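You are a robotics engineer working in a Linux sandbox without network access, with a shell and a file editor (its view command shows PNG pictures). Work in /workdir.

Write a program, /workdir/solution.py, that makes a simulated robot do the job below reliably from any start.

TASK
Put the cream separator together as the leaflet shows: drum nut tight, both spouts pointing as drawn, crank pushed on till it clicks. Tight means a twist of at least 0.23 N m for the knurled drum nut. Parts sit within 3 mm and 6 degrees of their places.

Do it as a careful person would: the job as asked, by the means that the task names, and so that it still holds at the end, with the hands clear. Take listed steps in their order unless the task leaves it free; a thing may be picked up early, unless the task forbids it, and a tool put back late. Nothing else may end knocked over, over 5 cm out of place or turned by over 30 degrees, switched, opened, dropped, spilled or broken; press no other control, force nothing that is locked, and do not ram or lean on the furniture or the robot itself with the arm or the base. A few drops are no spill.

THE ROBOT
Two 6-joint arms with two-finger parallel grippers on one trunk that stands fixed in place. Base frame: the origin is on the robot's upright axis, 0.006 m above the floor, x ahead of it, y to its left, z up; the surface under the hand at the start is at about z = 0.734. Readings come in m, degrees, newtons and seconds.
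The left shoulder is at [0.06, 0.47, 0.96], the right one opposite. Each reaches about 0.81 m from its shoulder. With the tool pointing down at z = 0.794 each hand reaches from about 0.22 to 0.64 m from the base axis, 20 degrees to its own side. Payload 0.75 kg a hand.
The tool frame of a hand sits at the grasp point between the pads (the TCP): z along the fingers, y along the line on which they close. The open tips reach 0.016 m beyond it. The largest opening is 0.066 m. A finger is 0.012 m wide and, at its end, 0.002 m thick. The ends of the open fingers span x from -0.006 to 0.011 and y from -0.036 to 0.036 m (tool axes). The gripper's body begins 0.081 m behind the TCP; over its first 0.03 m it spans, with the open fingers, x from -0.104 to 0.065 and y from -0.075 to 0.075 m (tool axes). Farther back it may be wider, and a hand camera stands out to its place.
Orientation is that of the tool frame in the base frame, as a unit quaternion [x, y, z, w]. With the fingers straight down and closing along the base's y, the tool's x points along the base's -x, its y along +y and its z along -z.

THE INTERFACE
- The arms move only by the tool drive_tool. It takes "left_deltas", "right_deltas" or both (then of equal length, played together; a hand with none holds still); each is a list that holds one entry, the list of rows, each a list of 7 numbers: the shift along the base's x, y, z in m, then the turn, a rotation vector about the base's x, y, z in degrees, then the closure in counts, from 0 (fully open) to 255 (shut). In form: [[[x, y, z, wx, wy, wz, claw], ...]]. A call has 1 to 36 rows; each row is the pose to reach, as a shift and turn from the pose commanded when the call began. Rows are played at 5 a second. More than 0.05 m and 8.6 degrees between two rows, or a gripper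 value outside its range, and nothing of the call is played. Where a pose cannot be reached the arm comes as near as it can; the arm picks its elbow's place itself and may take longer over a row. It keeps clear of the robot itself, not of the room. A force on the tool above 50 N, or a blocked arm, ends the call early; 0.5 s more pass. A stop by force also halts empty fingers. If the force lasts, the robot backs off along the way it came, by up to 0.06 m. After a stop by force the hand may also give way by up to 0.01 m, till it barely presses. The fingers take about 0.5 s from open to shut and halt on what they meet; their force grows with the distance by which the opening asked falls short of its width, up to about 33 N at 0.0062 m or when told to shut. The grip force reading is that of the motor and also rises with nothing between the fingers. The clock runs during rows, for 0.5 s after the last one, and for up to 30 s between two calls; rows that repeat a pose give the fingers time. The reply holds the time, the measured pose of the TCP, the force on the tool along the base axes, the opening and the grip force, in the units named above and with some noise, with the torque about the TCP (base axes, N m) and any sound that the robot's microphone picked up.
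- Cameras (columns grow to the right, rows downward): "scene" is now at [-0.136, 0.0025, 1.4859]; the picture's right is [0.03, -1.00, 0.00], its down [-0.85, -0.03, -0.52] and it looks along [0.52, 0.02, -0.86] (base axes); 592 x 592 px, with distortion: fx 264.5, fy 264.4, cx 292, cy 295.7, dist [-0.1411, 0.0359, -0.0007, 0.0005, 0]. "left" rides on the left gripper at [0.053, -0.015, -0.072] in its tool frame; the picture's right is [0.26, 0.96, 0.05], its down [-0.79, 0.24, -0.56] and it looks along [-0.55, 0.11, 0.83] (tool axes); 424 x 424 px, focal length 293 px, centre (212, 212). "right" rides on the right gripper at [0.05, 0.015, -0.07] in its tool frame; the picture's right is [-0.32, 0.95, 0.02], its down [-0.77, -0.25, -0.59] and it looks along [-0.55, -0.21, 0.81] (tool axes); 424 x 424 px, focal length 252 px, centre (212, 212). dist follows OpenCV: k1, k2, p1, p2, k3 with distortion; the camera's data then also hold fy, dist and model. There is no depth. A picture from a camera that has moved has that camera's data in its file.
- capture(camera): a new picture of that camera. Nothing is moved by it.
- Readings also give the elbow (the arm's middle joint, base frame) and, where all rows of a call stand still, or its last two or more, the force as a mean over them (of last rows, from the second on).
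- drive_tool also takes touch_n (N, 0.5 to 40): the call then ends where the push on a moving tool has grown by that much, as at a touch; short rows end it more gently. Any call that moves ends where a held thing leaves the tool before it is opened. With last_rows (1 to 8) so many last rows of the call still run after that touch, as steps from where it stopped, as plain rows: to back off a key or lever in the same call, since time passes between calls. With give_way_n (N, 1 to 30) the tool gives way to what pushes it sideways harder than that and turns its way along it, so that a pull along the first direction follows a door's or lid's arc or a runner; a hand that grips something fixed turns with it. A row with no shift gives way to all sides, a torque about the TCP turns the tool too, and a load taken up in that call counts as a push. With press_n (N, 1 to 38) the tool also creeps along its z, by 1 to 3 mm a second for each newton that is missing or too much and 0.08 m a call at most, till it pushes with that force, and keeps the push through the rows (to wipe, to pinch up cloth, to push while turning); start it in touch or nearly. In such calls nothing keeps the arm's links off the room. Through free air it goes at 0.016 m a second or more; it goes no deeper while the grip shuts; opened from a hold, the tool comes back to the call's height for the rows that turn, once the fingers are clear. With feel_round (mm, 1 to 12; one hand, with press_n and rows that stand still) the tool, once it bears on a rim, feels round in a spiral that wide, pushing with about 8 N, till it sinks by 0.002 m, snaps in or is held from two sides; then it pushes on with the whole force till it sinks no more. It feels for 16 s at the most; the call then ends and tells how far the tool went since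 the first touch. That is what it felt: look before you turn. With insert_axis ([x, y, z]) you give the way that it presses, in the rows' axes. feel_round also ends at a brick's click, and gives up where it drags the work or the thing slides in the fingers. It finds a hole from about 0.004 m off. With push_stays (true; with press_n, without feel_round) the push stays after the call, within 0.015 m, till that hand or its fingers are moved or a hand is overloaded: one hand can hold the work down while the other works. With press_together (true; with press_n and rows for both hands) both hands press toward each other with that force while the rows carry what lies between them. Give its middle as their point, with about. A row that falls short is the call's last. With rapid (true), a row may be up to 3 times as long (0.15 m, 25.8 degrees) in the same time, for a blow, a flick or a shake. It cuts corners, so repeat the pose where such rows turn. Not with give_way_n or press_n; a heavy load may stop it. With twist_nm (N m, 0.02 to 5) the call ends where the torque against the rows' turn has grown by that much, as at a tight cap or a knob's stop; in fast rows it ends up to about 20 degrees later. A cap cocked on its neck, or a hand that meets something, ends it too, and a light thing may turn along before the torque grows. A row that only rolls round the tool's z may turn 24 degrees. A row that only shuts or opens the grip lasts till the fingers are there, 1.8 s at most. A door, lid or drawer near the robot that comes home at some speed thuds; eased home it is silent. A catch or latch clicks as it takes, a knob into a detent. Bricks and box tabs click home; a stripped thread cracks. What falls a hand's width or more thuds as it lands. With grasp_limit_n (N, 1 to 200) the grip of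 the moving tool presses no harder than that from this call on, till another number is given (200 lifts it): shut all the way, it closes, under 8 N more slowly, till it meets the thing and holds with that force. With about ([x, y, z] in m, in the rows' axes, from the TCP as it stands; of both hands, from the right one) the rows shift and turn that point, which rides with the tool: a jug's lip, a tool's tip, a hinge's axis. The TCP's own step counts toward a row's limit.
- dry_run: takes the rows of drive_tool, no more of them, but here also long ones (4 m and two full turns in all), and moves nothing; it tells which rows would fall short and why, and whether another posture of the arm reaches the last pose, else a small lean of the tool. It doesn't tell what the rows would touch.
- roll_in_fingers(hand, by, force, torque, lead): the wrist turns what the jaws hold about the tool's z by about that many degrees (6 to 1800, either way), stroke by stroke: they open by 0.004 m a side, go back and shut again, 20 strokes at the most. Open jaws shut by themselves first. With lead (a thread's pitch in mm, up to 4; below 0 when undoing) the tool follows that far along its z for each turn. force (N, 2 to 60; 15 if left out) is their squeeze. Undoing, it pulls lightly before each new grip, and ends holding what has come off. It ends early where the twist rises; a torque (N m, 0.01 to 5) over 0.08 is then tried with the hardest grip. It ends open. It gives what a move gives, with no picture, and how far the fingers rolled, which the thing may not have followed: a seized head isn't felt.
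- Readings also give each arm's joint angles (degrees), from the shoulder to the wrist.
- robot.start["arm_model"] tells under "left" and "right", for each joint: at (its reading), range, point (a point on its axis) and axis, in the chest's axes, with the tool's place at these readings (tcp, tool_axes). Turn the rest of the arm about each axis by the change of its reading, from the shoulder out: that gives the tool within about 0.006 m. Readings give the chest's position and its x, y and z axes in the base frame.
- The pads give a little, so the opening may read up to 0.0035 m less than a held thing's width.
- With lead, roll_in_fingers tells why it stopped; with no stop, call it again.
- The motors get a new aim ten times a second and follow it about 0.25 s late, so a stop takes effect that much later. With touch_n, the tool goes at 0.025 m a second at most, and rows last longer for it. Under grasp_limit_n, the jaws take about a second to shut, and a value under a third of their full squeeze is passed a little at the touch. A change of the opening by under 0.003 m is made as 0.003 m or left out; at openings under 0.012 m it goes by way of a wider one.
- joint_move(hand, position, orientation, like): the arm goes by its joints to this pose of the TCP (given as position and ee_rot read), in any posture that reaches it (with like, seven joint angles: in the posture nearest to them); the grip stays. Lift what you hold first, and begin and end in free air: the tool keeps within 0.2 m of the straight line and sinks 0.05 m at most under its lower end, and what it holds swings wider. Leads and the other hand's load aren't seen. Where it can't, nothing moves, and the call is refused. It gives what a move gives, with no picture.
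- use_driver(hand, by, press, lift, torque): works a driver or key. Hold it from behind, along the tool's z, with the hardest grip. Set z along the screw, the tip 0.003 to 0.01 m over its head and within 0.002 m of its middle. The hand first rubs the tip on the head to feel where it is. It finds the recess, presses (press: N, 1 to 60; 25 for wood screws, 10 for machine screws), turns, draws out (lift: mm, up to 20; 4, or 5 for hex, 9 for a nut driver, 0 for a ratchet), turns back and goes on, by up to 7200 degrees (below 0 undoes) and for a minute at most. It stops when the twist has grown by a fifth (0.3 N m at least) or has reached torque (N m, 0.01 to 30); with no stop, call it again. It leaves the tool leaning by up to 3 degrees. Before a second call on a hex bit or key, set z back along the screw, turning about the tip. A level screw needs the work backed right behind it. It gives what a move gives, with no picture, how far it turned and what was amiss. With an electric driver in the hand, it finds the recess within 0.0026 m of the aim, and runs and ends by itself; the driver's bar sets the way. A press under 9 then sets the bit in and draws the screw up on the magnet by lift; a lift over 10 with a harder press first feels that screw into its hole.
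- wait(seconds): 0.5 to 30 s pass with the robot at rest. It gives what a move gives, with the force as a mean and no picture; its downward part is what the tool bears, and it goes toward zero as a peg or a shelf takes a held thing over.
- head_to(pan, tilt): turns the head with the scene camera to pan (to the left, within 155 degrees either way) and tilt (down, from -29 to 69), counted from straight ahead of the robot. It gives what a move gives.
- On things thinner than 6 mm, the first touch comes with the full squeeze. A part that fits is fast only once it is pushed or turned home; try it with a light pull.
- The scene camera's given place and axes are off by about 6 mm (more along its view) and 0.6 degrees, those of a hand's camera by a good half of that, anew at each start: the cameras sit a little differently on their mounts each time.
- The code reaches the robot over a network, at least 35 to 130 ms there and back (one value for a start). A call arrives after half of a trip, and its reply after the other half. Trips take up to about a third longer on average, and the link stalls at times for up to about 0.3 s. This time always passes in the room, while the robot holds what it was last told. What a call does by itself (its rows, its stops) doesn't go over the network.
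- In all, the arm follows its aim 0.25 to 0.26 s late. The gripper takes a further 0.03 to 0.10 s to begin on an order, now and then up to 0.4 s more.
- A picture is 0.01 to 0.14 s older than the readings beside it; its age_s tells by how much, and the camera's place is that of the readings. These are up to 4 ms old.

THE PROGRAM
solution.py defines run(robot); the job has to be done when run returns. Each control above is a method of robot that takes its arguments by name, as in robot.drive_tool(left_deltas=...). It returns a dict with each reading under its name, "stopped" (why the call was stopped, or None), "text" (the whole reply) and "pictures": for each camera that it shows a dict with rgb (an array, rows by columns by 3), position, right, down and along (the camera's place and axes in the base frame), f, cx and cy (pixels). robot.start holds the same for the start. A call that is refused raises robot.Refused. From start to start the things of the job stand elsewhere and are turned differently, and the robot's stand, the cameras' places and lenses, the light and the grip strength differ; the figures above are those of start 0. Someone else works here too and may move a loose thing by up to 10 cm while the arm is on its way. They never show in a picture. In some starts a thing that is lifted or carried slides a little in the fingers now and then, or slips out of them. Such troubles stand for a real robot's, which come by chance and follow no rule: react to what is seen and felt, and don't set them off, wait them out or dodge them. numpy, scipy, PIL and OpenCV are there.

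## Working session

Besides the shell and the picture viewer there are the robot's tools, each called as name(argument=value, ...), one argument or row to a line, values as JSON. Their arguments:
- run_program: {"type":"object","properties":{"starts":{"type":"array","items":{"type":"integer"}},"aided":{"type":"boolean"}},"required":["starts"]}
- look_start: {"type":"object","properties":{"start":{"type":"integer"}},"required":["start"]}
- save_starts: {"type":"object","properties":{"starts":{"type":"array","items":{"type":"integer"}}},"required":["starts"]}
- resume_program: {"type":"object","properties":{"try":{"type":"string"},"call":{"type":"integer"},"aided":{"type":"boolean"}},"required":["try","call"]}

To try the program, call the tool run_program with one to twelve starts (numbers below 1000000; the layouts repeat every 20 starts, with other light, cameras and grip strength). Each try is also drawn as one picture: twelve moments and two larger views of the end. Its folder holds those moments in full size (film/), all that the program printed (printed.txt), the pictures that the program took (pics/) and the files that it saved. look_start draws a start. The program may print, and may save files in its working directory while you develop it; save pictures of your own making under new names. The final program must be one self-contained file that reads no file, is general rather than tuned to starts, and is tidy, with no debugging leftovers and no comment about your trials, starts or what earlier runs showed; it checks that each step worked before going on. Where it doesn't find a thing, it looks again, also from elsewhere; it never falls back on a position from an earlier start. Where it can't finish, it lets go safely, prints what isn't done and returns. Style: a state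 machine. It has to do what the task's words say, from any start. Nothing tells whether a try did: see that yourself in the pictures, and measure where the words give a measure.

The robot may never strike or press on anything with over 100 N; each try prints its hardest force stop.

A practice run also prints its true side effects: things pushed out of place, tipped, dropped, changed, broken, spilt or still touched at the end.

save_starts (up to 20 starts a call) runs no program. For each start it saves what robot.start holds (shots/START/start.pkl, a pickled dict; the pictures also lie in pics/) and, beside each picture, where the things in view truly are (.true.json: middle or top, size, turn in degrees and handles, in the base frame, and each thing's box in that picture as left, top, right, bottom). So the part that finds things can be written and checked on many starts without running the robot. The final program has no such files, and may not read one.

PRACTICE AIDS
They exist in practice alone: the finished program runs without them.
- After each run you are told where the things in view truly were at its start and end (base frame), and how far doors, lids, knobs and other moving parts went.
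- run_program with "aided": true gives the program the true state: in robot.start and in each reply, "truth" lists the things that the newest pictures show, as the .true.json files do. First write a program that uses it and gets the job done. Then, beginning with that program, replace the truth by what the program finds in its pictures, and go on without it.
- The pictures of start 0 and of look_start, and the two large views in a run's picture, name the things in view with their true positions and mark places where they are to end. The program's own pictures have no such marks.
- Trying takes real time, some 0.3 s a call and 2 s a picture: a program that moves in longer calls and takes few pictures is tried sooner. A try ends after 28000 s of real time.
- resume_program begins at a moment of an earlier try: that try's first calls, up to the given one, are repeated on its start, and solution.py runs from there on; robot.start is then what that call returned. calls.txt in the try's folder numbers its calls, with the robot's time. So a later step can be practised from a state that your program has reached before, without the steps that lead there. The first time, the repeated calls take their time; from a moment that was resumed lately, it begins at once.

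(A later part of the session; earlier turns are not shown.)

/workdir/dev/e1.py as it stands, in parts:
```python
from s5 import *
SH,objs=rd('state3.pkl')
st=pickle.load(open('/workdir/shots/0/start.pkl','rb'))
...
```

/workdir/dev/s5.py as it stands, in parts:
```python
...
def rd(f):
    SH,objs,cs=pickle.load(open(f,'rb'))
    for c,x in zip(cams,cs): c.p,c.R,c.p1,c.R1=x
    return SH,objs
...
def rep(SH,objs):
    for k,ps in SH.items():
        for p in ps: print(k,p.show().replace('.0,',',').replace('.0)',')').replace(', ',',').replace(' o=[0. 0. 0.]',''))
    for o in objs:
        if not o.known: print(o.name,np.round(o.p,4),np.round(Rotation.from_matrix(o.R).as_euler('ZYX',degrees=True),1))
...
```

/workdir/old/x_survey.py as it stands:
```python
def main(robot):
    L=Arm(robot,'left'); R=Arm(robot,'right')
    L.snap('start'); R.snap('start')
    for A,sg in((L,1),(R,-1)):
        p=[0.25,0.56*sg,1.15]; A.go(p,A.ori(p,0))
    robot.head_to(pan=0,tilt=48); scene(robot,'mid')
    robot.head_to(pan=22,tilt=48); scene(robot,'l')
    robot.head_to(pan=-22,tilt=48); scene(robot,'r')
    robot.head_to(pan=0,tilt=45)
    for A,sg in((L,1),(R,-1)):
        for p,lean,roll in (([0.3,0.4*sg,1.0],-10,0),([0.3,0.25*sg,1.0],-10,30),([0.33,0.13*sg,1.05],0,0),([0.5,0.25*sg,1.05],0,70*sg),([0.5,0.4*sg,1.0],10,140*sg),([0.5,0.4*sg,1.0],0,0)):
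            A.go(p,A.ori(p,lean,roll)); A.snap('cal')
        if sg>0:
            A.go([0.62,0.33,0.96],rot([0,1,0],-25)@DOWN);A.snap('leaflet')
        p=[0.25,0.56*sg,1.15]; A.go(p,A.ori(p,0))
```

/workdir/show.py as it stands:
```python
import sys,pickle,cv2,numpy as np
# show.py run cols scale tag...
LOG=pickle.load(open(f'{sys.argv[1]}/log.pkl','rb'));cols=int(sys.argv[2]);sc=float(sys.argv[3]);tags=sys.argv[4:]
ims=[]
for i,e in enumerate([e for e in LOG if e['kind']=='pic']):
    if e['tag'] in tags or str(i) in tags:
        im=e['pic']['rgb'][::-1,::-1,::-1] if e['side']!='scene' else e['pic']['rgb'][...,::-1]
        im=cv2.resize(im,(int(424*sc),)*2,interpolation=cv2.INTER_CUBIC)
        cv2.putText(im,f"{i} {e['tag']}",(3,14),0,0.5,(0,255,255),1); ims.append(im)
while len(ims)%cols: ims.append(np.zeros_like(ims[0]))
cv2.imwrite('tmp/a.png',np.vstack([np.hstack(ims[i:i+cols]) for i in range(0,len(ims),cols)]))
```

run_program(
  starts=[0,1,2,3,4,5,6,7,8,9],
  aided=true,
)

```text
start 0: the program ran to its end; ended at 102 s after 70 calls; force stops 0; side effects: none; picture: runs/009_start0/film.png
truly, at the start (base frame, m): rubber sealing ring middle [0.438, -0.088, 0.748], turned -91.0 degrees; disc carrier middle [0.36, 0.128, 0.77], turned 91.0 degrees; cone disc middle [0.387, 0.512, 0.77], turned -84.0 degrees; cone disc middle [0.37, 0.42, 0.77], turned 137.0 degrees; cone disc middle [0.352, 0.329, 0.77], turned 3.0 degrees; cone disc middle [0.335, 0.237, 0.77], turned 117.0 degrees; cone disc middle [0.479, 0.495, 0.77], turned -18.0 degrees; cone disc middle [0.461, 0.403, 0.77], turned 150.0 degrees; cone disc middle [0.444, 0.311, 0.77], turned 107.0 degrees; cone disc middle [0.427, 0.22, 0.77], turned -35.0 degrees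; brass top disc middle [0.638, 0.542, 0.75], turned 89.0 degrees; drum cover middle [0.323, -0.02, 0.776], turned 165.0 degrees; white milk spout middle [0.612, -0.186, 0.772], turned -84.0 degrees; yellow cream spout middle [0.689, 0.12, 0.764], turned -102.0 degrees; float chamber middle [0.656, 0.329, 0.757], turned 38.0 degrees; red float middle [0.605, -0.039, 0.748], turned -45.0 degrees
truly, at the end (base frame, m): rubber sealing ring middle [0.438, -0.088, 0.748], turned -91.0 degrees; disc carrier middle [0.36, 0.128, 0.77], turned 91.0 degrees; cone disc middle [0.387, 0.512, 0.77], turned -84.0 degrees; cone disc middle [0.37, 0.42, 0.77], turned 137.0 degrees; cone disc middle [0.352, 0.329, 0.77], turned 3.0 degrees; cone disc middle [0.335, 0.237, 0.77], turned 117.0 degrees; cone disc middle [0.479, 0.495, 0.77], turned -18.0 degrees; cone disc middle [0.461, 0.403, 0.77], turned 150.0 degrees; cone disc middle [0.444, 0.311, 0.77], turned 107.0 degrees; cone disc middle [0.427, 0.22, 0.77], turned -35.0 degrees; brass top disc middle [0.638, 0.542, 0.75], turned 89.0 degrees; drum cover middle [0.323, -0.02, 0.776], turned 165.0 degrees; white milk spout middle [0.612, -0.186, 0.772], turned -84.0 degrees; yellow cream spout middle [0.689, 0.12, 0.764], turned -102.0 degrees; float chamber middle [0.656, 0.329, 0.757], turned 38.0 degrees; red float middle [0.605, -0.039, 0.748], turned -45.0 degrees
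wall 87 cpu 1

start 1: the program ran to its end; ended at 103 s after 70 calls; force stops 0; side effects: none; picture: runs/009_start1/film.png
truly, at the start (base frame, m): rubber sealing ring middle [0.455, -0.168, 0.763], turned -86.0 degrees; disc carrier middle [0.351, 0.022, 0.784], turned -1.0 degrees; cone disc middle [0.266, 0.483, 0.784], turned 70.0 degrees; cone disc middle [0.272, 0.393, 0.784], turned -45.0 degrees; cone disc middle [0.278, 0.302, 0.784], turned 138.0 degrees; cone disc middle [0.284, 0.212, 0.784], turned -77.0 degrees; cone disc middle [0.356, 0.489, 0.784], turned 146.0 degrees; cone disc middle [0.362, 0.399, 0.784], turned 120.0 degrees; cone disc middle [0.368, 0.309, 0.784], turned 93.0 degrees; cone disc middle [0.374, 0.218, 0.784], turned 135.0 degrees; brass top disc middle [0.324, 0.623, 0.765], turned 34.0 degrees; drum cover middle [0.386, -0.444, 0.79], turned 81.0 degrees; white milk spout middle [0.561, 0.238, 0.786], turned 89.0 degrees; yellow cream spout middle [0.653, -0.112, 0.778], turned 81.0 degrees; float chamber middle [0.531, 0.41, 0.771], turned -101.0 degrees; red float middle [0.339, -0.201, 0.762], turned -40.0 degrees
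truly, at the end (base frame, m): rubber sealing ring middle [0.455, -0.168, 0.763], turned -86.0 degrees; disc carrier middle [0.351, 0.022, 0.784], turned -1.0 degrees; cone disc middle [0.266, 0.483, 0.784], turned 70.0 degrees; cone disc middle [0.272, 0.393, 0.784], turned -45.0 degrees; cone disc middle [0.278, 0.302, 0.784], turned 138.0 degrees; cone disc middle [0.284, 0.212, 0.784], turned -77.0 degrees; cone disc middle [0.356, 0.489, 0.784], turned 146.0 degrees; cone disc middle [0.362, 0.399, 0.784], turned 120.0 degrees; cone disc middle [0.368, 0.309, 0.784], turned 93.0 degrees; cone disc middle [0.374, 0.218, 0.784], turned 135.0 degrees; brass top disc middle [0.324, 0.623, 0.765], turned 34.0 degrees; drum cover middle [0.386, -0.444, 0.79], turned 81.0 degrees; white milk spout middle [0.561, 0.238, 0.786], turned 89.0 degrees; yellow cream spout middle [0.653, -0.112, 0.778], turned 81.0 degrees; float chamber middle [0.531, 0.41, 0.771], turned -101.0 degrees; red float middle [0.339, -0.201, 0.762], turned -40.0 degrees
wall 87 cpu 1

start 2: the program ran to its end; ended at 101 s after 70 calls; force stops 0; side effects: none; picture: runs/009_start2/film.png
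truly, at the start (base frame, m): rubber sealing ring middle [0.466, -0.163, 0.747], turned -102.0 degrees; disc carrier middle [0.457, -0.073, 0.766], turned 19.0 degrees; cone disc middle [0.409, 0.501, 0.766], turned -82.0 degrees; cone disc middle [0.389, 0.418, 0.766], turned 1.0 degrees; cone disc middle [0.369, 0.334, 0.766], turned -5.0 degrees; cone disc middle [0.348, 0.25, 0.766], turned 169.0 degrees; cone disc middle [0.493, 0.481, 0.766], turned -66.0 degrees; cone disc middle [0.473, 0.397, 0.766], turned 82.0 degrees; cone disc middle [0.452, 0.314, 0.766], turned -9.0 degrees; cone disc middle [0.432, 0.23, 0.766], turned 124.0 degrees; brass top disc middle [0.575, 0.587, 0.748], turned -106.0 degrees; drum cover middle [0.294, -0.14, 0.771], turned -50.0 degrees; white milk spout middle [0.637, -0.115, 0.767], turned -86.0 degrees; yellow cream spout middle [0.59, 0.223, 0.761], turned -154.0 degrees; float chamber middle [0.681, 0.404, 0.754], turned -138.0 degrees; red float middle [0.304, -0.007, 0.745], turned 68.0 degrees
truly, at the end (base frame, m): rubber sealing ring middle [0.466, -0.163, 0.747], turned -102.0 degrees; disc carrier middle [0.457, -0.073, 0.766], turned 19.0 degrees; cone disc middle [0.409, 0.501, 0.766], turned -82.0 degrees; cone disc middle [0.389, 0.418, 0.766], turned 1.0 degrees; cone disc middle [0.369, 0.334, 0.766], turned -5.0 degrees; cone disc middle [0.348, 0.25, 0.766], turned 169.0 degrees; cone disc middle [0.493, 0.481, 0.766], turned -66.0 degrees; cone disc middle [0.473, 0.397, 0.766], turned 82.0 degrees; cone disc middle [0.452, 0.314, 0.766], turned -9.0 degrees; cone disc middle [0.432, 0.23, 0.766], turned 124.0 degrees; brass top disc middle [0.575, 0.587, 0.748], turned -106.0 degrees; drum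 cover middle [0.294, -0.14, 0.771], turned -50.0 degrees; white milk spout middle [0.637, -0.115, 0.767], turned -86.0 degrees; yellow cream spout middle [0.59, 0.223, 0.761], turned -154.0 degrees; float chamber middle [0.681, 0.404, 0.754], turned -138.0 degrees; red float middle [0.304, -0.007, 0.745], turned 68.0 degrees
wall 88 cpu 1

start 3: the program ran to its end; ended at 101 s after 70 calls; force stops 0; side effects: none; picture: runs/009_start3/film.png
truly, at the start (base frame, m): rubber sealing ring middle [0.329, -0.338, 0.758], turned -106.0 degrees; disc carrier middle [0.367, -0.007, 0.778], turned -61.0 degrees; cone disc middle [0.312, 0.482, 0.778], turned 3.0 degrees; cone disc middle [0.317, 0.393, 0.778], turned -75.0 degrees; cone disc middle [0.322, 0.304, 0.778], turned 22.0 degrees; cone disc middle [0.327, 0.215, 0.778], turned 126.0 degrees; cone disc middle [0.401, 0.487, 0.778], turned -139.0 degrees; cone disc middle [0.406, 0.398, 0.778], turned -145.0 degrees; cone disc middle [0.411, 0.309, 0.778], turned -116.0 degrees; cone disc middle [0.416, 0.22, 0.778], turned -49.0 degrees; brass top disc middle [0.404, 0.116, 0.759], turned -163.0 degrees; drum cover middle [0.343, -0.106, 0.784], turned -62.0 degrees; white milk spout middle [0.669, -0.142, 0.78], turned 76.0 degrees; yellow cream spout middle [0.674, 0.124, 0.773], turned -88.0 degrees; float chamber middle [0.552, 0.319, 0.766], turned -53.0 degrees; red float middle [0.609, 0.442, 0.757], turned 109.0 degrees
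truly, at the end (base frame, m): rubber sealing ring middle [0.329, -0.338, 0.758], turned -106.0 degrees; disc carrier middle [0.367, -0.007, 0.778], turned -61.0 degrees; cone disc middle [0.312, 0.482, 0.778], turned 3.0 degrees; cone disc middle [0.317, 0.393, 0.778], turned -75.0 degrees; cone disc middle [0.322, 0.304, 0.778], turned 22.0 degrees; cone disc middle [0.327, 0.215, 0.778], turned 126.0 degrees; cone disc middle [0.401, 0.487, 0.778], turned -139.0 degrees; cone disc middle [0.406, 0.398, 0.778], turned -145.0 degrees; cone disc middle [0.411, 0.309, 0.778], turned -116.0 degrees; cone disc middle [0.416, 0.22, 0.778], turned -49.0 degrees; brass top disc middle [0.404, 0.116, 0.759], turned -163.0 degrees; drum cover middle [0.343, -0.106, 0.784], turned -62.0 degrees; white milk spout middle [0.669, -0.142, 0.78], turned 76.0 degrees; yellow cream spout middle [0.674, 0.124, 0.773], turned -88.0 degrees; float chamber middle [0.552, 0.319, 0.766], turned -53.0 degrees; red float middle [0.609, 0.442, 0.757], turned 109.0 degrees
wall 87 cpu 1

start 4: the program ran to its end; ended at 100 s after 70 calls; force stops 0; side effects: none; picture: runs/009_start4/film.png
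truly, at the start (base frame, m): rubber sealing ring middle [0.466, -0.284, 0.759], turned 96.0 degrees; disc carrier middle [0.458, -0.178, 0.777], turned 68.0 degrees; cone disc middle [0.433, 0.353, 0.777], turned -27.0 degrees; cone disc middle [0.408, 0.272, 0.777], turned -138.0 degrees; cone disc middle [0.384, 0.192, 0.777], turned -75.0 degrees; cone disc middle [0.359, 0.111, 0.777], turned -20.0 degrees; cone disc middle [0.514, 0.328, 0.777], turned 15.0 degrees; cone disc middle [0.489, 0.248, 0.777], turned -84.0 degrees; cone disc middle [0.465, 0.167, 0.777], turned -85.0 degrees; cone disc middle [0.44, 0.086, 0.777], turned 168.0 degrees; brass top disc middle [0.609, 0.37, 0.759], turned 142.0 degrees; drum cover middle [0.358, -0.192, 0.782], turned 68.0 degrees; white milk spout middle [0.616, 0.058, 0.779], turned 57.0 degrees; yellow cream spout middle [0.708, -0.172, 0.772], turned 28.0 degrees; float chamber middle [0.739, 0.288, 0.765], turned 100.0 degrees; red float middle [0.386, -0.012, 0.757], turned 34.0 degrees
truly, at the end (base frame, m): rubber sealing ring middle [0.466, -0.284, 0.759], turned 96.0 degrees; disc carrier middle [0.458, -0.178, 0.777], turned 68.0 degrees; cone disc middle [0.433, 0.353, 0.777], turned -27.0 degrees; cone disc middle [0.408, 0.272, 0.777], turned -138.0 degrees; cone disc middle [0.384, 0.192, 0.777], turned -75.0 degrees; cone disc middle [0.359, 0.111, 0.777], turned -20.0 degrees; cone disc middle [0.514, 0.328, 0.777], turned 15.0 degrees; cone disc middle [0.489, 0.248, 0.777], turned -84.0 degrees; cone disc middle [0.465, 0.167, 0.777], turned -85.0 degrees; cone disc middle [0.44, 0.086, 0.777], turned 168.0 degrees; brass top disc middle [0.609, 0.37, 0.759], turned 142.0 degrees; drum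 cover middle [0.358, -0.192, 0.782], turned 68.0 degrees; white milk spout middle [0.616, 0.058, 0.779], turned 57.0 degrees; yellow cream spout middle [0.708, -0.172, 0.772], turned 28.0 degrees; float chamber middle [0.739, 0.288, 0.765], turned 100.0 degrees; red float middle [0.386, -0.012, 0.757], turned 34.0 degrees
wall 84 cpu 1

start 5: the program ran to its end; ended at 106 s after 70 calls; force stops 0; side effects: none; picture: runs/009_start5/film.png
truly, at the start (base frame, m): rubber sealing ring middle [0.453, -0.168, 0.753], turned -100.0 degrees; disc carrier middle [0.322, 0.101, 0.77], turned 7.0 degrees; cone disc middle [0.234, 0.454, 0.77], turned -55.0 degrees; cone disc middle [0.256, 0.375, 0.77], turned 20.0 degrees; cone disc middle [0.278, 0.295, 0.77], turned 130.0 degrees; cone disc middle [0.299, 0.216, 0.77], turned 59.0 degrees; cone disc middle [0.314, 0.476, 0.77], turned 16.0 degrees; cone disc middle [0.335, 0.397, 0.77], turned 66.0 degrees; cone disc middle [0.357, 0.317, 0.77], turned -83.0 degrees; cone disc middle [0.379, 0.238, 0.77], turned -179.0 degrees; brass top disc middle [0.295, 0.572, 0.753], turned 173.0 degrees; drum cover middle [0.366, 0.01, 0.776], turned -97.0 degrees; white milk spout middle [0.622, 0.122, 0.772], turned 31.0 degrees; yellow cream spout middle [0.609, -0.09, 0.765], turned 113.0 degrees; float chamber middle [0.507, 0.403, 0.759], turned -20.0 degrees; red float middle [0.434, -0.026, 0.751], turned 64.0 degrees
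truly, at the end (base frame, m): rubber sealing ring middle [0.453, -0.168, 0.753], turned -100.0 degrees; disc carrier middle [0.322, 0.101, 0.77], turned 7.0 degrees; cone disc middle [0.234, 0.454, 0.77], turned -55.0 degrees; cone disc middle [0.256, 0.375, 0.77], turned 20.0 degrees; cone disc middle [0.278, 0.295, 0.77], turned 130.0 degrees; cone disc middle [0.299, 0.216, 0.77], turned 59.0 degrees; cone disc middle [0.314, 0.476, 0.77], turned 16.0 degrees; cone disc middle [0.335, 0.397, 0.77], turned 66.0 degrees; cone disc middle [0.357, 0.317, 0.77], turned -83.0 degrees; cone disc middle [0.379, 0.238, 0.77], turned -179.0 degrees; brass top disc middle [0.295, 0.572, 0.753], turned 173.0 degrees; drum cover middle [0.366, 0.01, 0.776], turned -97.0 degrees; white milk spout middle [0.622, 0.122, 0.772], turned 31.0 degrees; yellow cream spout middle [0.609, -0.09, 0.765], turned 113.0 degrees; float chamber middle [0.507, 0.403, 0.759], turned -20.0 degrees; red float middle [0.434, -0.026, 0.751], turned 64.0 degrees
wall 91 cpu 1

start 6: the program ran to its end; ended at 98 s after 70 calls; force stops 0; side effects: none; picture: runs/009_start6/film.png
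truly, at the start (base frame, m): rubber sealing ring middle [0.391, -0.095, 0.761], turned -82.0 degrees; disc carrier middle [0.333, 0.331, 0.779], turned -20.0 degrees; cone disc middle [0.242, 0.669, 0.779], turned 132.0 degrees; cone disc middle [0.241, 0.584, 0.779], turned -117.0 degrees; cone disc middle [0.24, 0.498, 0.779], turned -80.0 degrees; cone disc middle [0.239, 0.412, 0.779], turned 119.0 degrees; cone disc middle [0.328, 0.668, 0.779], turned 124.0 degrees; cone disc middle [0.327, 0.583, 0.779], turned -40.0 degrees; cone disc middle [0.326, 0.497, 0.779], turned 18.0 degrees; cone disc middle [0.325, 0.411, 0.779], turned -50.0 degrees; brass top disc middle [0.299, 0.826, 0.76], turned 175.0 degrees; drum cover middle [0.266, 0.236, 0.784], turned -174.0 degrees; white milk spout middle [0.622, 0.327, 0.78], turned -164.0 degrees; yellow cream spout middle [0.629, 0.056, 0.773], turned 68.0 degrees; float chamber middle [0.53, 0.515, 0.767], turned -82.0 degrees; red float middle [0.338, 0.176, 0.758], turned -11.0 degrees
truly, at the end (base frame, m): rubber sealing ring middle [0.391, -0.095, 0.761], turned -82.0 degrees; disc carrier middle [0.333, 0.331, 0.779], turned -20.0 degrees; cone disc middle [0.242, 0.669, 0.779], turned 132.0 degrees; cone disc middle [0.241, 0.584, 0.779], turned -117.0 degrees; cone disc middle [0.24, 0.498, 0.779], turned -80.0 degrees; cone disc middle [0.239, 0.412, 0.779], turned 119.0 degrees; cone disc middle [0.328, 0.668, 0.779], turned 124.0 degrees; cone disc middle [0.327, 0.583, 0.779], turned -40.0 degrees; cone disc middle [0.326, 0.497, 0.779], turned 18.0 degrees; cone disc middle [0.325, 0.411, 0.779], turned -50.0 degrees; brass top disc middle [0.299, 0.826, 0.76], turned 175.0 degrees; drum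 cover middle [0.266, 0.236, 0.784], turned -174.0 degrees; white milk spout middle [0.622, 0.327, 0.78], turned -164.0 degrees; yellow cream spout middle [0.629, 0.056, 0.773], turned 68.0 degrees; float chamber middle [0.53, 0.515, 0.767], turned -82.0 degrees; red float middle [0.338, 0.176, 0.758], turned -11.0 degrees
wall 86 cpu 1

start 7: the program ran to its end; ended at 102 s after 70 calls; force stops 0; side effects: none; picture: runs/009_start7/film.png
truly, at the start (base frame, m): rubber sealing ring middle [0.427, -0.02, 0.749], turned 77.0 degrees; disc carrier middle [0.348, -0.065, 0.766], turned -156.0 degrees; cone disc middle [0.248, 0.447, 0.766], turned -160.0 degrees; cone disc middle [0.258, 0.364, 0.766], turned 60.0 degrees; cone disc middle [0.267, 0.281, 0.766], turned -170.0 degrees; cone disc middle [0.276, 0.198, 0.766], turned 107.0 degrees; cone disc middle [0.331, 0.456, 0.766], turned 45.0 degrees; cone disc middle [0.341, 0.373, 0.766], turned -44.0 degrees; cone disc middle [0.35, 0.29, 0.766], turned -136.0 degrees; cone disc middle [0.359, 0.207, 0.766], turned -63.0 degrees; brass top disc middle [0.45, 0.686, 0.749], turned -83.0 degrees; drum cover middle [0.362, 0.112, 0.772], turned -77.0 degrees; white milk spout middle [0.514, 0.32, 0.768], turned 111.0 degrees; yellow cream spout middle [0.649, -0.037, 0.761], turned 18.0 degrees; float chamber middle [0.562, 0.489, 0.754], turned -178.0 degrees; milk tank middle [0.651, -0.322, 0.778], turned -22.0 degrees
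truly, at the end (base frame, m): rubber sealing ring middle [0.427, -0.02, 0.749], turned 77.0 degrees; disc carrier middle [0.348, -0.065, 0.766], turned -156.0 degrees; cone disc middle [0.248, 0.447, 0.766], turned -160.0 degrees; cone disc middle [0.258, 0.364, 0.766], turned 60.0 degrees; cone disc middle [0.267, 0.281, 0.766], turned -170.0 degrees; cone disc middle [0.276, 0.198, 0.766], turned 107.0 degrees; cone disc middle [0.331, 0.456, 0.766], turned 45.0 degrees; cone disc middle [0.341, 0.373, 0.766], turned -44.0 degrees; cone disc middle [0.35, 0.29, 0.766], turned -136.0 degrees; cone disc middle [0.359, 0.207, 0.766], turned -63.0 degrees; brass top disc middle [0.45, 0.686, 0.749], turned -83.0 degrees; drum cover middle [0.362, 0.112, 0.772], turned -77.0 degrees; white milk spout middle [0.514, 0.32, 0.768], turned 111.0 degrees; yellow cream spout middle [0.649, -0.037, 0.761], turned 18.0 degrees; float chamber middle [0.562, 0.489, 0.754], turned -178.0 degrees; milk tank middle [0.651, -0.322, 0.778], turned -22.0 degrees
wall 87 cpu 1

start 8: the program ran to its end; ended at 101 s after 70 calls; force stops 0; side effects: none; picture: runs/009_start8/film.png
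truly, at the start (base frame, m): rubber sealing ring middle [0.434, -0.209, 0.75], turned -97.0 degrees; disc carrier middle [0.325, 0.096, 0.77], turned 140.0 degrees; cone disc middle [0.396, 0.469, 0.77], turned 125.0 degrees; cone disc middle [0.382, 0.378, 0.77], turned -108.0 degrees; cone disc middle [0.368, 0.288, 0.77], turned -44.0 degrees; cone disc middle [0.353, 0.197, 0.77], turned 129.0 degrees; cone disc middle [0.487, 0.455, 0.77], turned -49.0 degrees; cone disc middle [0.473, 0.364, 0.77], turned 140.0 degrees; cone disc middle [0.458, 0.273, 0.77], turned -163.0 degrees; cone disc middle [0.444, 0.183, 0.77], turned 110.0 degrees; brass top disc middle [0.697, 0.603, 0.751], turned -161.0 degrees; drum cover middle [0.377, -0.041, 0.776], turned 137.0 degrees; white milk spout middle [0.609, -0.19, 0.772], turned 79.0 degrees; yellow cream spout middle [0.622, 0.241, 0.764], turned 66.0 degrees; float chamber middle [0.613, 0.465, 0.757], turned -12.0 degrees; red float middle [0.414, 0.078, 0.748], turned 145.0 degrees
truly, at the end (base frame, m): rubber sealing ring middle [0.434, -0.209, 0.75], turned -97.0 degrees; disc carrier middle [0.325, 0.096, 0.77], turned 140.0 degrees; cone disc middle [0.396, 0.469, 0.77], turned 125.0 degrees; cone disc middle [0.382, 0.378, 0.77], turned -108.0 degrees; cone disc middle [0.368, 0.288, 0.77], turned -44.0 degrees; cone disc middle [0.353, 0.197, 0.77], turned 129.0 degrees; cone disc middle [0.487, 0.455, 0.77], turned -49.0 degrees; cone disc middle [0.473, 0.364, 0.77], turned 140.0 degrees; cone disc middle [0.458, 0.273, 0.77], turned -163.0 degrees; cone disc middle [0.444, 0.183, 0.77], turned 110.0 degrees; brass top disc middle [0.697, 0.603, 0.751], turned -161.0 degrees; drum cover middle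 [0.377, -0.041, 0.776], turned 137.0 degrees; white milk spout middle [0.609, -0.19, 0.772], turned 79.0 degrees; yellow cream spout middle [0.622, 0.241, 0.764], turned 66.0 degrees; float chamber middle [0.613, 0.465, 0.757], turned -12.0 degrees; red float middle [0.414, 0.078, 0.748], turned 145.0 degrees
wall 88 cpu 1

start 9: the program ran to its end; ended at 106 s after 70 calls; force stops 0; side effects: none; picture: runs/009_start9/film.png
truly, at the start (base frame, m): rubber sealing ring middle [0.521, -0.074, 0.748], turned 103.0 degrees; disc carrier middle [0.307, 0.09, 0.765], turned -60.0 degrees; cone disc middle [0.295, 0.522, 0.765], turned -47.0 degrees; cone disc middle [0.305, 0.439, 0.765], turned 84.0 degrees; cone disc middle [0.315, 0.357, 0.765], turned 81.0 degrees; cone disc middle [0.326, 0.275, 0.765], turned -20.0 degrees; cone disc middle [0.377, 0.532, 0.765], turned 72.0 degrees; cone disc middle [0.387, 0.45, 0.765], turned 149.0 degrees; cone disc middle [0.398, 0.367, 0.765], turned 25.0 degrees; cone disc middle [0.408, 0.285, 0.765], turned 63.0 degrees; brass top disc middle [0.4, 0.182, 0.748], turned 31.0 degrees; drum cover middle [0.331, -0.17, 0.77], turned 13.0 degrees; white milk spout middle [0.581, 0.249, 0.767], turned -161.0 degrees; yellow cream spout middle [0.669, -0.018, 0.76], turned 113.0 degrees; float chamber middle [0.531, 0.5, 0.754], turned -80.0 degrees; red float middle [0.484, 0.605, 0.745], turned 98.0 degrees
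truly, at the end (base frame, m): rubber sealing ring middle [0.521, -0.074, 0.748], turned 103.0 degrees; disc carrier middle [0.307, 0.09, 0.765], turned -60.0 degrees; cone disc middle [0.295, 0.522, 0.765], turned -47.0 degrees; cone disc middle [0.305, 0.439, 0.765], turned 84.0 degrees; cone disc middle [0.315, 0.357, 0.765], turned 81.0 degrees; cone disc middle [0.326, 0.275, 0.765], turned -20.0 degrees; cone disc middle [0.377, 0.532, 0.765], turned 72.0 degrees; cone disc middle [0.387, 0.45, 0.765], turned 149.0 degrees; cone disc middle [0.398, 0.367, 0.765], turned 25.0 degrees; cone disc middle [0.408, 0.285, 0.765], turned 63.0 degrees; brass top disc middle [0.4, 0.182, 0.748], turned 31.0 degrees; drum cover middle [0.331, -0.17, 0.77], turned 13.0 degrees; white milk spout middle [0.581, 0.249, 0.767], turned -161.0 degrees; yellow cream spout middle [0.669, -0.018, 0.76], turned 113.0 degrees; float chamber middle [0.531, 0.5, 0.754], turned -80.0 degrees; red float middle [0.484, 0.605, 0.745], turned 98.0 degrees
wall 91 cpu 1
```

```bash
ls /workdir/runs
```

```text
002_start1
003_start0
004_start0
005_start0
006_start0
007_start0
008_start0
009_start0
009_start1
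009_start2
009_start3
009_start4
009_start5
009_start6
009_start7
009_start8
009_start9
```

```bash
cd /workdir
cat > dev/lg.py <<'E'
import pickle,cv2,numpy as np
def load(run): return pickle.load(open(f'/workdir/runs/{run}/log.pkl','rb'))
def pics(L): return [(e['args']['camera'],e.get('tag',''),e['r']['pictures'][e['args']['camera']],e) for e in L if e['kind']=='call' and e['name']=='capture']
def mont(ims,cols,out='/workdir/tmp/a.png'):
    ims=list(ims)
    while len(ims)%cols: ims.append(np.zeros_like(ims[0]))
    cv2.imwrite(out,np.vstack([np.hstack(ims[i:i+cols]) for i in range(0,len(ims),cols)]))
def disp(rgb,size=424,text='',gamma=1,flip=True):
    im=rgb[::-1,::-1,::-1] if flip else rgb[...,::-1]
    im=cv2.resize((255*(im/255.)**gamma).astype(np.uint8),(size,size),interpolation=cv2.INTER_CUBIC if size>len(im) else cv2.INTER_AREA)
    cv2.putText(im,text,(3,14),0,.5,(0,255,255));return im
E
cd dev; python - <<'E'
from lg import *
P=pics(load('009_start3'))
mont([disp(p['rgb'],560,f'{i} {t}',.45) for i,(s,t,p,e) in enumerate(P) if i in(1,2,3,16,17,18)],3)
P=pics(load('009_start6'))
mont([disp(p['rgb'],260,f'{i} {t}') for i,(s,t,p,e) in enumerate(P) if t in('area','body')],7,'/workdir/tmp/b.png')
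E
```

```text
(no output)
```

View /workdir/tmp/a.png

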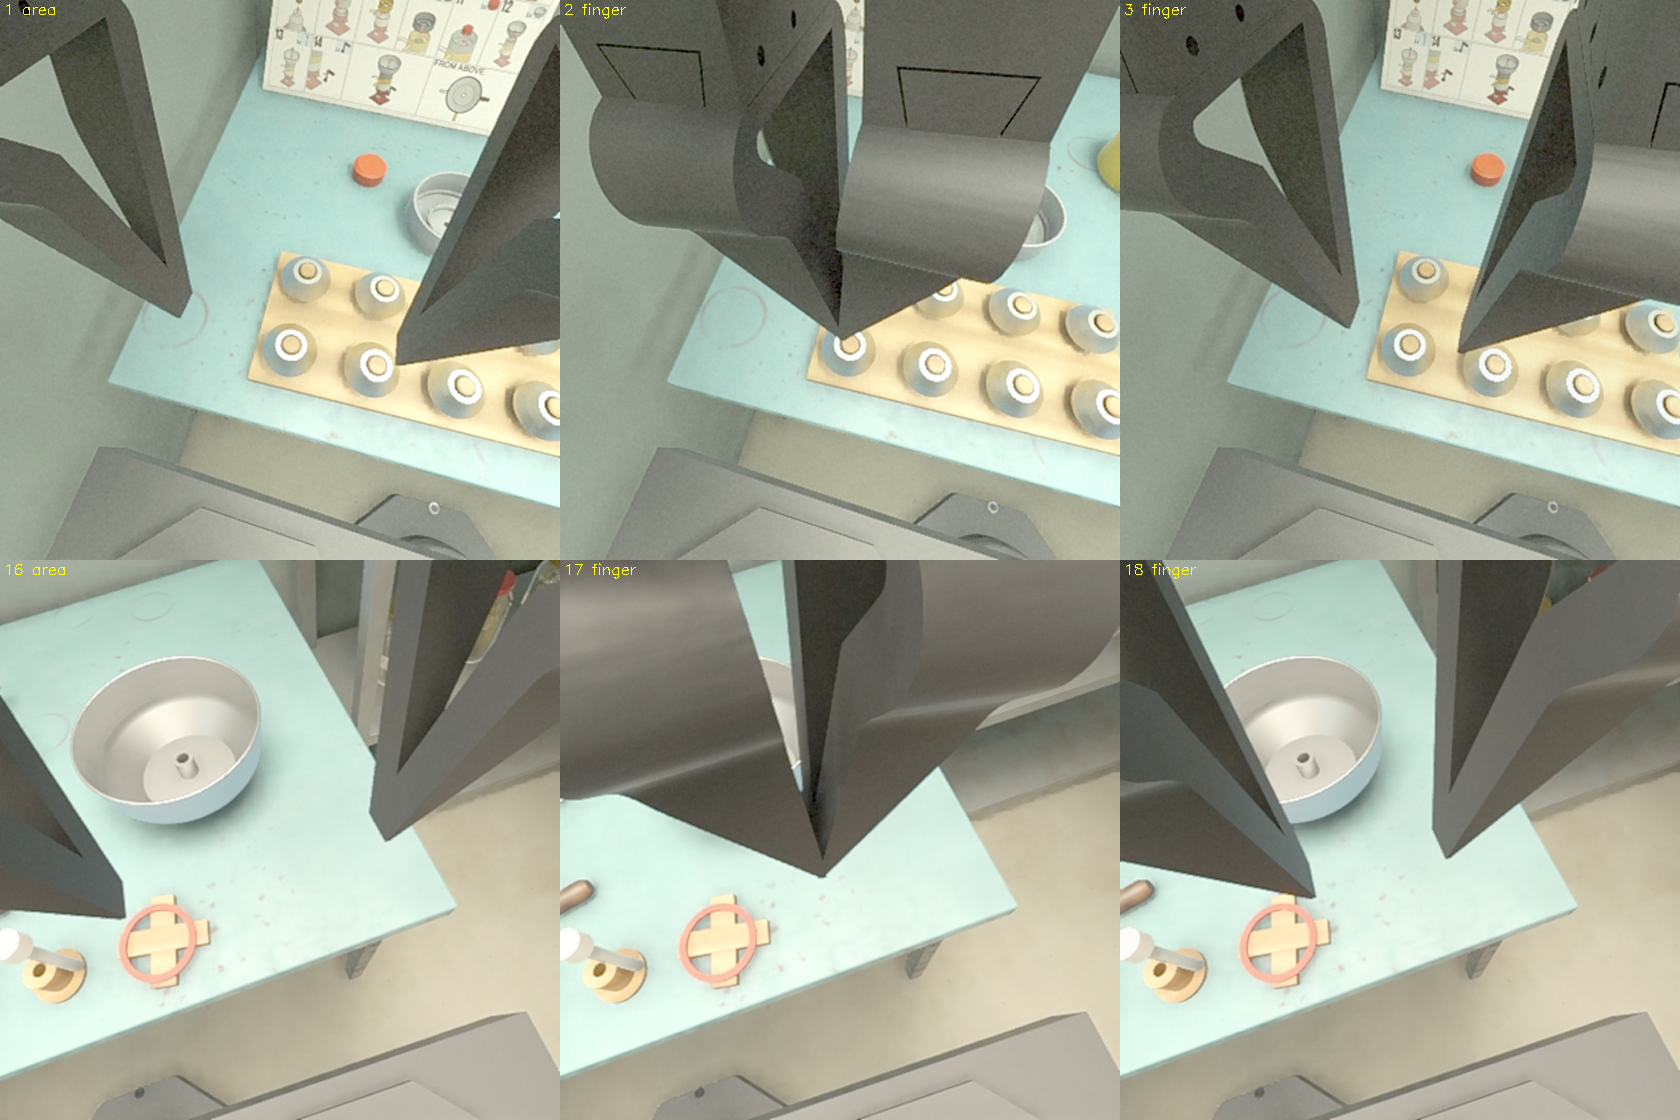

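View /workdir/tmp/b.png

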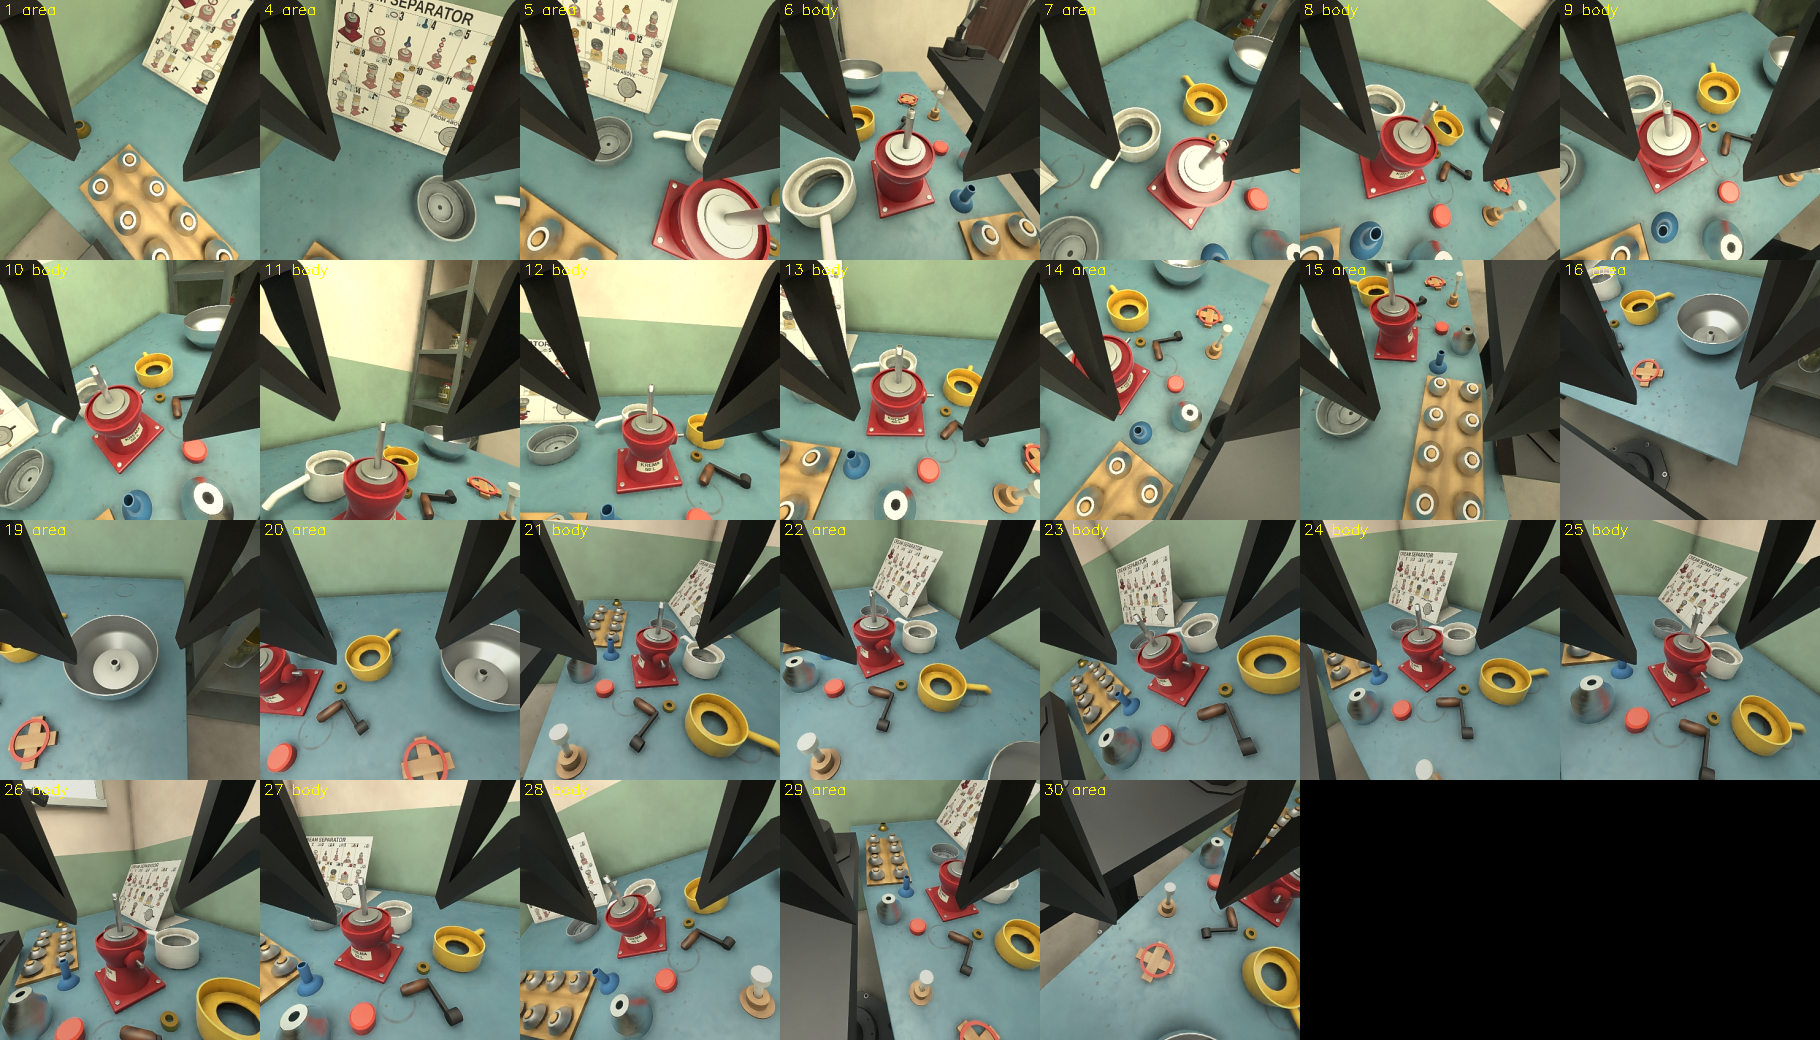

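```bash
cd /workdir/dev; python - <<'E'
from s5 import *
SH,objs=rd('state3.pkl');rep(SH,objs)
for k,ps in SH.items(): print(k,[getattr(p,'soft',None) for p in ps])
E
cd ..; python - <<'E'
import pickle
L=pickle.load(open('runs/005_start0/log.pkl','rb'))
print([(i,e['tag']) for i,e in enumerate([e for e in L if e['kind']=='pic'])])
E
```

```text
ring [(31.7,0),(39,0),(39,4),(31.7,4),(31.7,0)] o=[-0. -0. -0.]
disc [(11.1,18.8),(29,-0),(29,2.9),(16.1,18.7),(11.1,18.7),(11.1,18.8)] o=[-0. -0. -0.]
carrier [(7.3,0),(29,0),(16,18.5),(10.6,18.5),(10.6,63.1),(9.5,67),(7.3,67),(7.3,0)]
brass [(11.2,15),(29,0),(29,3),(16,18.8),(14.8,18.8),(14.8,29.8),(11.2,29.8),(11.2,15)]
cover [(7.2,0),(38,0),(38,40),(18.6,68.4),(18.6,78),(7.2,78),(7.2,0)] o=[ 0. -0. -0.]
chamber [(0,-0),(58.4,-0),(58.4,6.5),(62,6.5),(62,42),(58.6,42),(58.6,9.1),(53.9,9.1),(53.9,3.7),(29.6,3.7),(29.6,10.5),(26.9,10.5),(26.9,2.3),(4.9,2.3),(4.9,4)] o=[ 0.  0. -0.]
white [(52.9,0),(54,-0),(54,7.2),(62,7.2),(62,70),(57.3,70),(57.3,49.1),(40.8,51.9),(40.8,51.9),(52.9,48),(52.9,0)] o=[-0.  0.  0.]
white [(8.5,0),(8.5,65)] o=[62.3  0.  54.9]
white [(8.4,0),(8.4,23.8),(0,23.8)] o=[125.6  -0.   49. ]
yellow [(53.3,0),(56,0),(56,7.3),(62,7.3),(62,56),(57.4,56),(57.4,24.9),(30,27.3),(30,27.3),(53.3,22),(53.3,0)] o=[-0. -0.  0.]
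yellow [(8.5,-0),(8.5,65)] o=[61.3  0.  31.3]
yellow [(8.4,0),(8.4,26.2),(0,26.2)] o=[123.8  -0.   26.3]
float [(0,0),(24,0),(24,20.5),(20,25),(0,25)] o=[-0. -0. -0.]
body [(0,12),(57.9,12),(50.6,31.3),(43.2,63.8),(60.4,110.2),(61,107.7),(61,125.2),(56.9,125.2),(56.9,117.6),(40.3,117.6),(40.3,133.4),(31,133.4),(31,137.2),(29.9,138.4),(7,138.4),(7,226.3),(0,226.3)] o=[-0. -0.  0.]
body box [-62.6 -73.1   0.   64.4  74.5   9.5]
body [(21.2,50),(21.2,63.7),(11.9,70),(4.9,70),(4.9,87.8),(4.9,87.9),(0,87.9)] o=[-0.1  0.  94.3]
body [(5.3,12),(5.3,15.2),(0,15.2)] o=[52.3 62.1  0. ]
body [(5.3,12),(5.3,15.1),(0,15.1)] o=[ 52.3 -62.1   0. ]
body [(5,12),(5,15.1),(0,15.1)] o=[-52.2  62.1   0. ]
body [(5,12),(5,15.1),(0,15.1)] o=[-52.2 -62.1   0. ]
nut [(7.2,0),(15.3,-0),(15.3,12.9),(7.2,12.9),(7.2,0)] o=[-0. -0.  0.]
plug [(0,0),(5.5,0),(5.5,88.2),(12.1,88.2),(12.1,105.4),(12.1,105.4),(0,105.4)]
stand [(0,0),(26.1,0),(26.1,5.9),(16,5.9),(16,36),(6.6,36),(6.6,6.1),(0,6.1)]
tank [(0,0),(52.1,0),(52.1,7),(61.7,6.8),(93.9,44.2),(99.8,90.8),(100,93.6),(100,93),(98.1,93),(90,45),(58.1,9.1),(12,9.1),(12,34.7),(7.4,34.7),(7.1,2.8)] o=[ 0. -0. -0.]
crank [(6,11.3),(6,-0),(11.8,0),(11.8,22.9),(0,22.9)] o=[ 0. -0.  0.]
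crank box [  9.9 -21.6  -6.4  84.7 -14.6   6.2]
crank [(0,22),(8.8,22),(11.8,30.4),(11.8,75.1),(7.9,82.1),(0,82.1)] o=[78.5  0.  -0. ]
peg [(8.9,20),(8.9,45.5),(9,45.7),(0,45.7)] o=[-0. -0.  0.]
board box [ -81.7 -170.     0.    81.7  170.    11.2]
body [0.5105 0.0465 0.7344] [-6.3 -0.  -0. ]
board [0.4066 0.3659 0.7344] [-10.8  -0.   -0. ]
nut [ 0.3057 -0.3882  0.7344] [0. 0. 0.]
plug [ 0.2944 -0.1268  0.7407] [0.  0.1 0.1]
stand [ 0.2946 -0.127   0.7344] [ 0. -0.  0.]
tank [ 0.5609 -0.4413  0.7344] [-0. -0.  0.]
crank [ 0.3723 -0.2307  0.747 ] [ 1.727e+02 -1.000e-01  1.799e+02]
ring [()]
disc [(0, 2)]
carrier [(4,)]
brass [(0, 2)]
cover [(2, 3)]
chamber [(2,)]
white [(0, 2, 9), (0, 1), (0,)]
yellow [(0, 2, 9), (0, 1), (0,)]
float [()]
body [(2, 3, 4, 5), None, (0, 1, 2, 4), (0,), (0,), (0,), (0,)]
nut [()]
plug [(4,)]
stand [()]
tank [(2, 3, 4, 5, 6, 9)]
crank [(), None, (2, 3)]
peg [(0,)]
board [None]
[(0, 'disc'), (1, 'disc'), (2, 'disc'), (3, 'disc'), (4, 'disc'), (5, 'brass'), (6, 'brass'), (7, 'brass'), (8, 'brass'), (9, 'brass'), (10, 'chamber'), (11, 'chamber'), (12, 'chamber'), (13, 'chamber'), (14, 'chamber'), (15, 'yellow'), (16, 'yellow'), (17, 'yellow'), (18, 'yellow'), (19, 'carrier'), (20, 'carrier'), (21, 'carrier'), (22, 'carrier'), (23, 'body'), (24, 'body'), (25, 'body'), (26, 'body'), (27, 'body'), (28, 'body'), (29, 'body'), (30, 'spindle'), (31, 'spindle'), (32, 'seat'), (33, 'seat'), (34, 'nut'), (35, 'nut'), (36, 'nut'), (37, 'nut'), (38, 'crank'), (39, 'crank'), (40, 'crank'), (41, 'crank'), (42, 'crank'), (43, 'crank'), (44, 'crank'), (45, 'crank'), (46, 'hub'), (47, 'hub'), (48, 'hub'), (49, 'hub'), (50, 'plug'), (51, 'plug'), (52, 'plug'), (53, 'plug'), (54, 'cover'), (55, 'cover'), (56, 'cover'), (57, 'cover'), (58, 'ring'), (59, 'ring'), (60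, 'ring'), (61, 'shaft'), (62, 'shaft'), (63, 'shaft'), (64, 'shaft'), (65, 'body'), (66, 'body'), (67, 'float'), (68, 'white'), (69, 'white'), (70, 'white'), (71, 'white'), (72, 'white'), (73, 'tank'), (74, 'tank'), (75, 'tank'), (76, 'tank'), (77, 'tank'), (78, 'tank')]
```

```bash
cd /workdir; python show.py runs/005_start0 4 1.0 58 59 60 31 2 3 47 62
```

```text
(no output)
```

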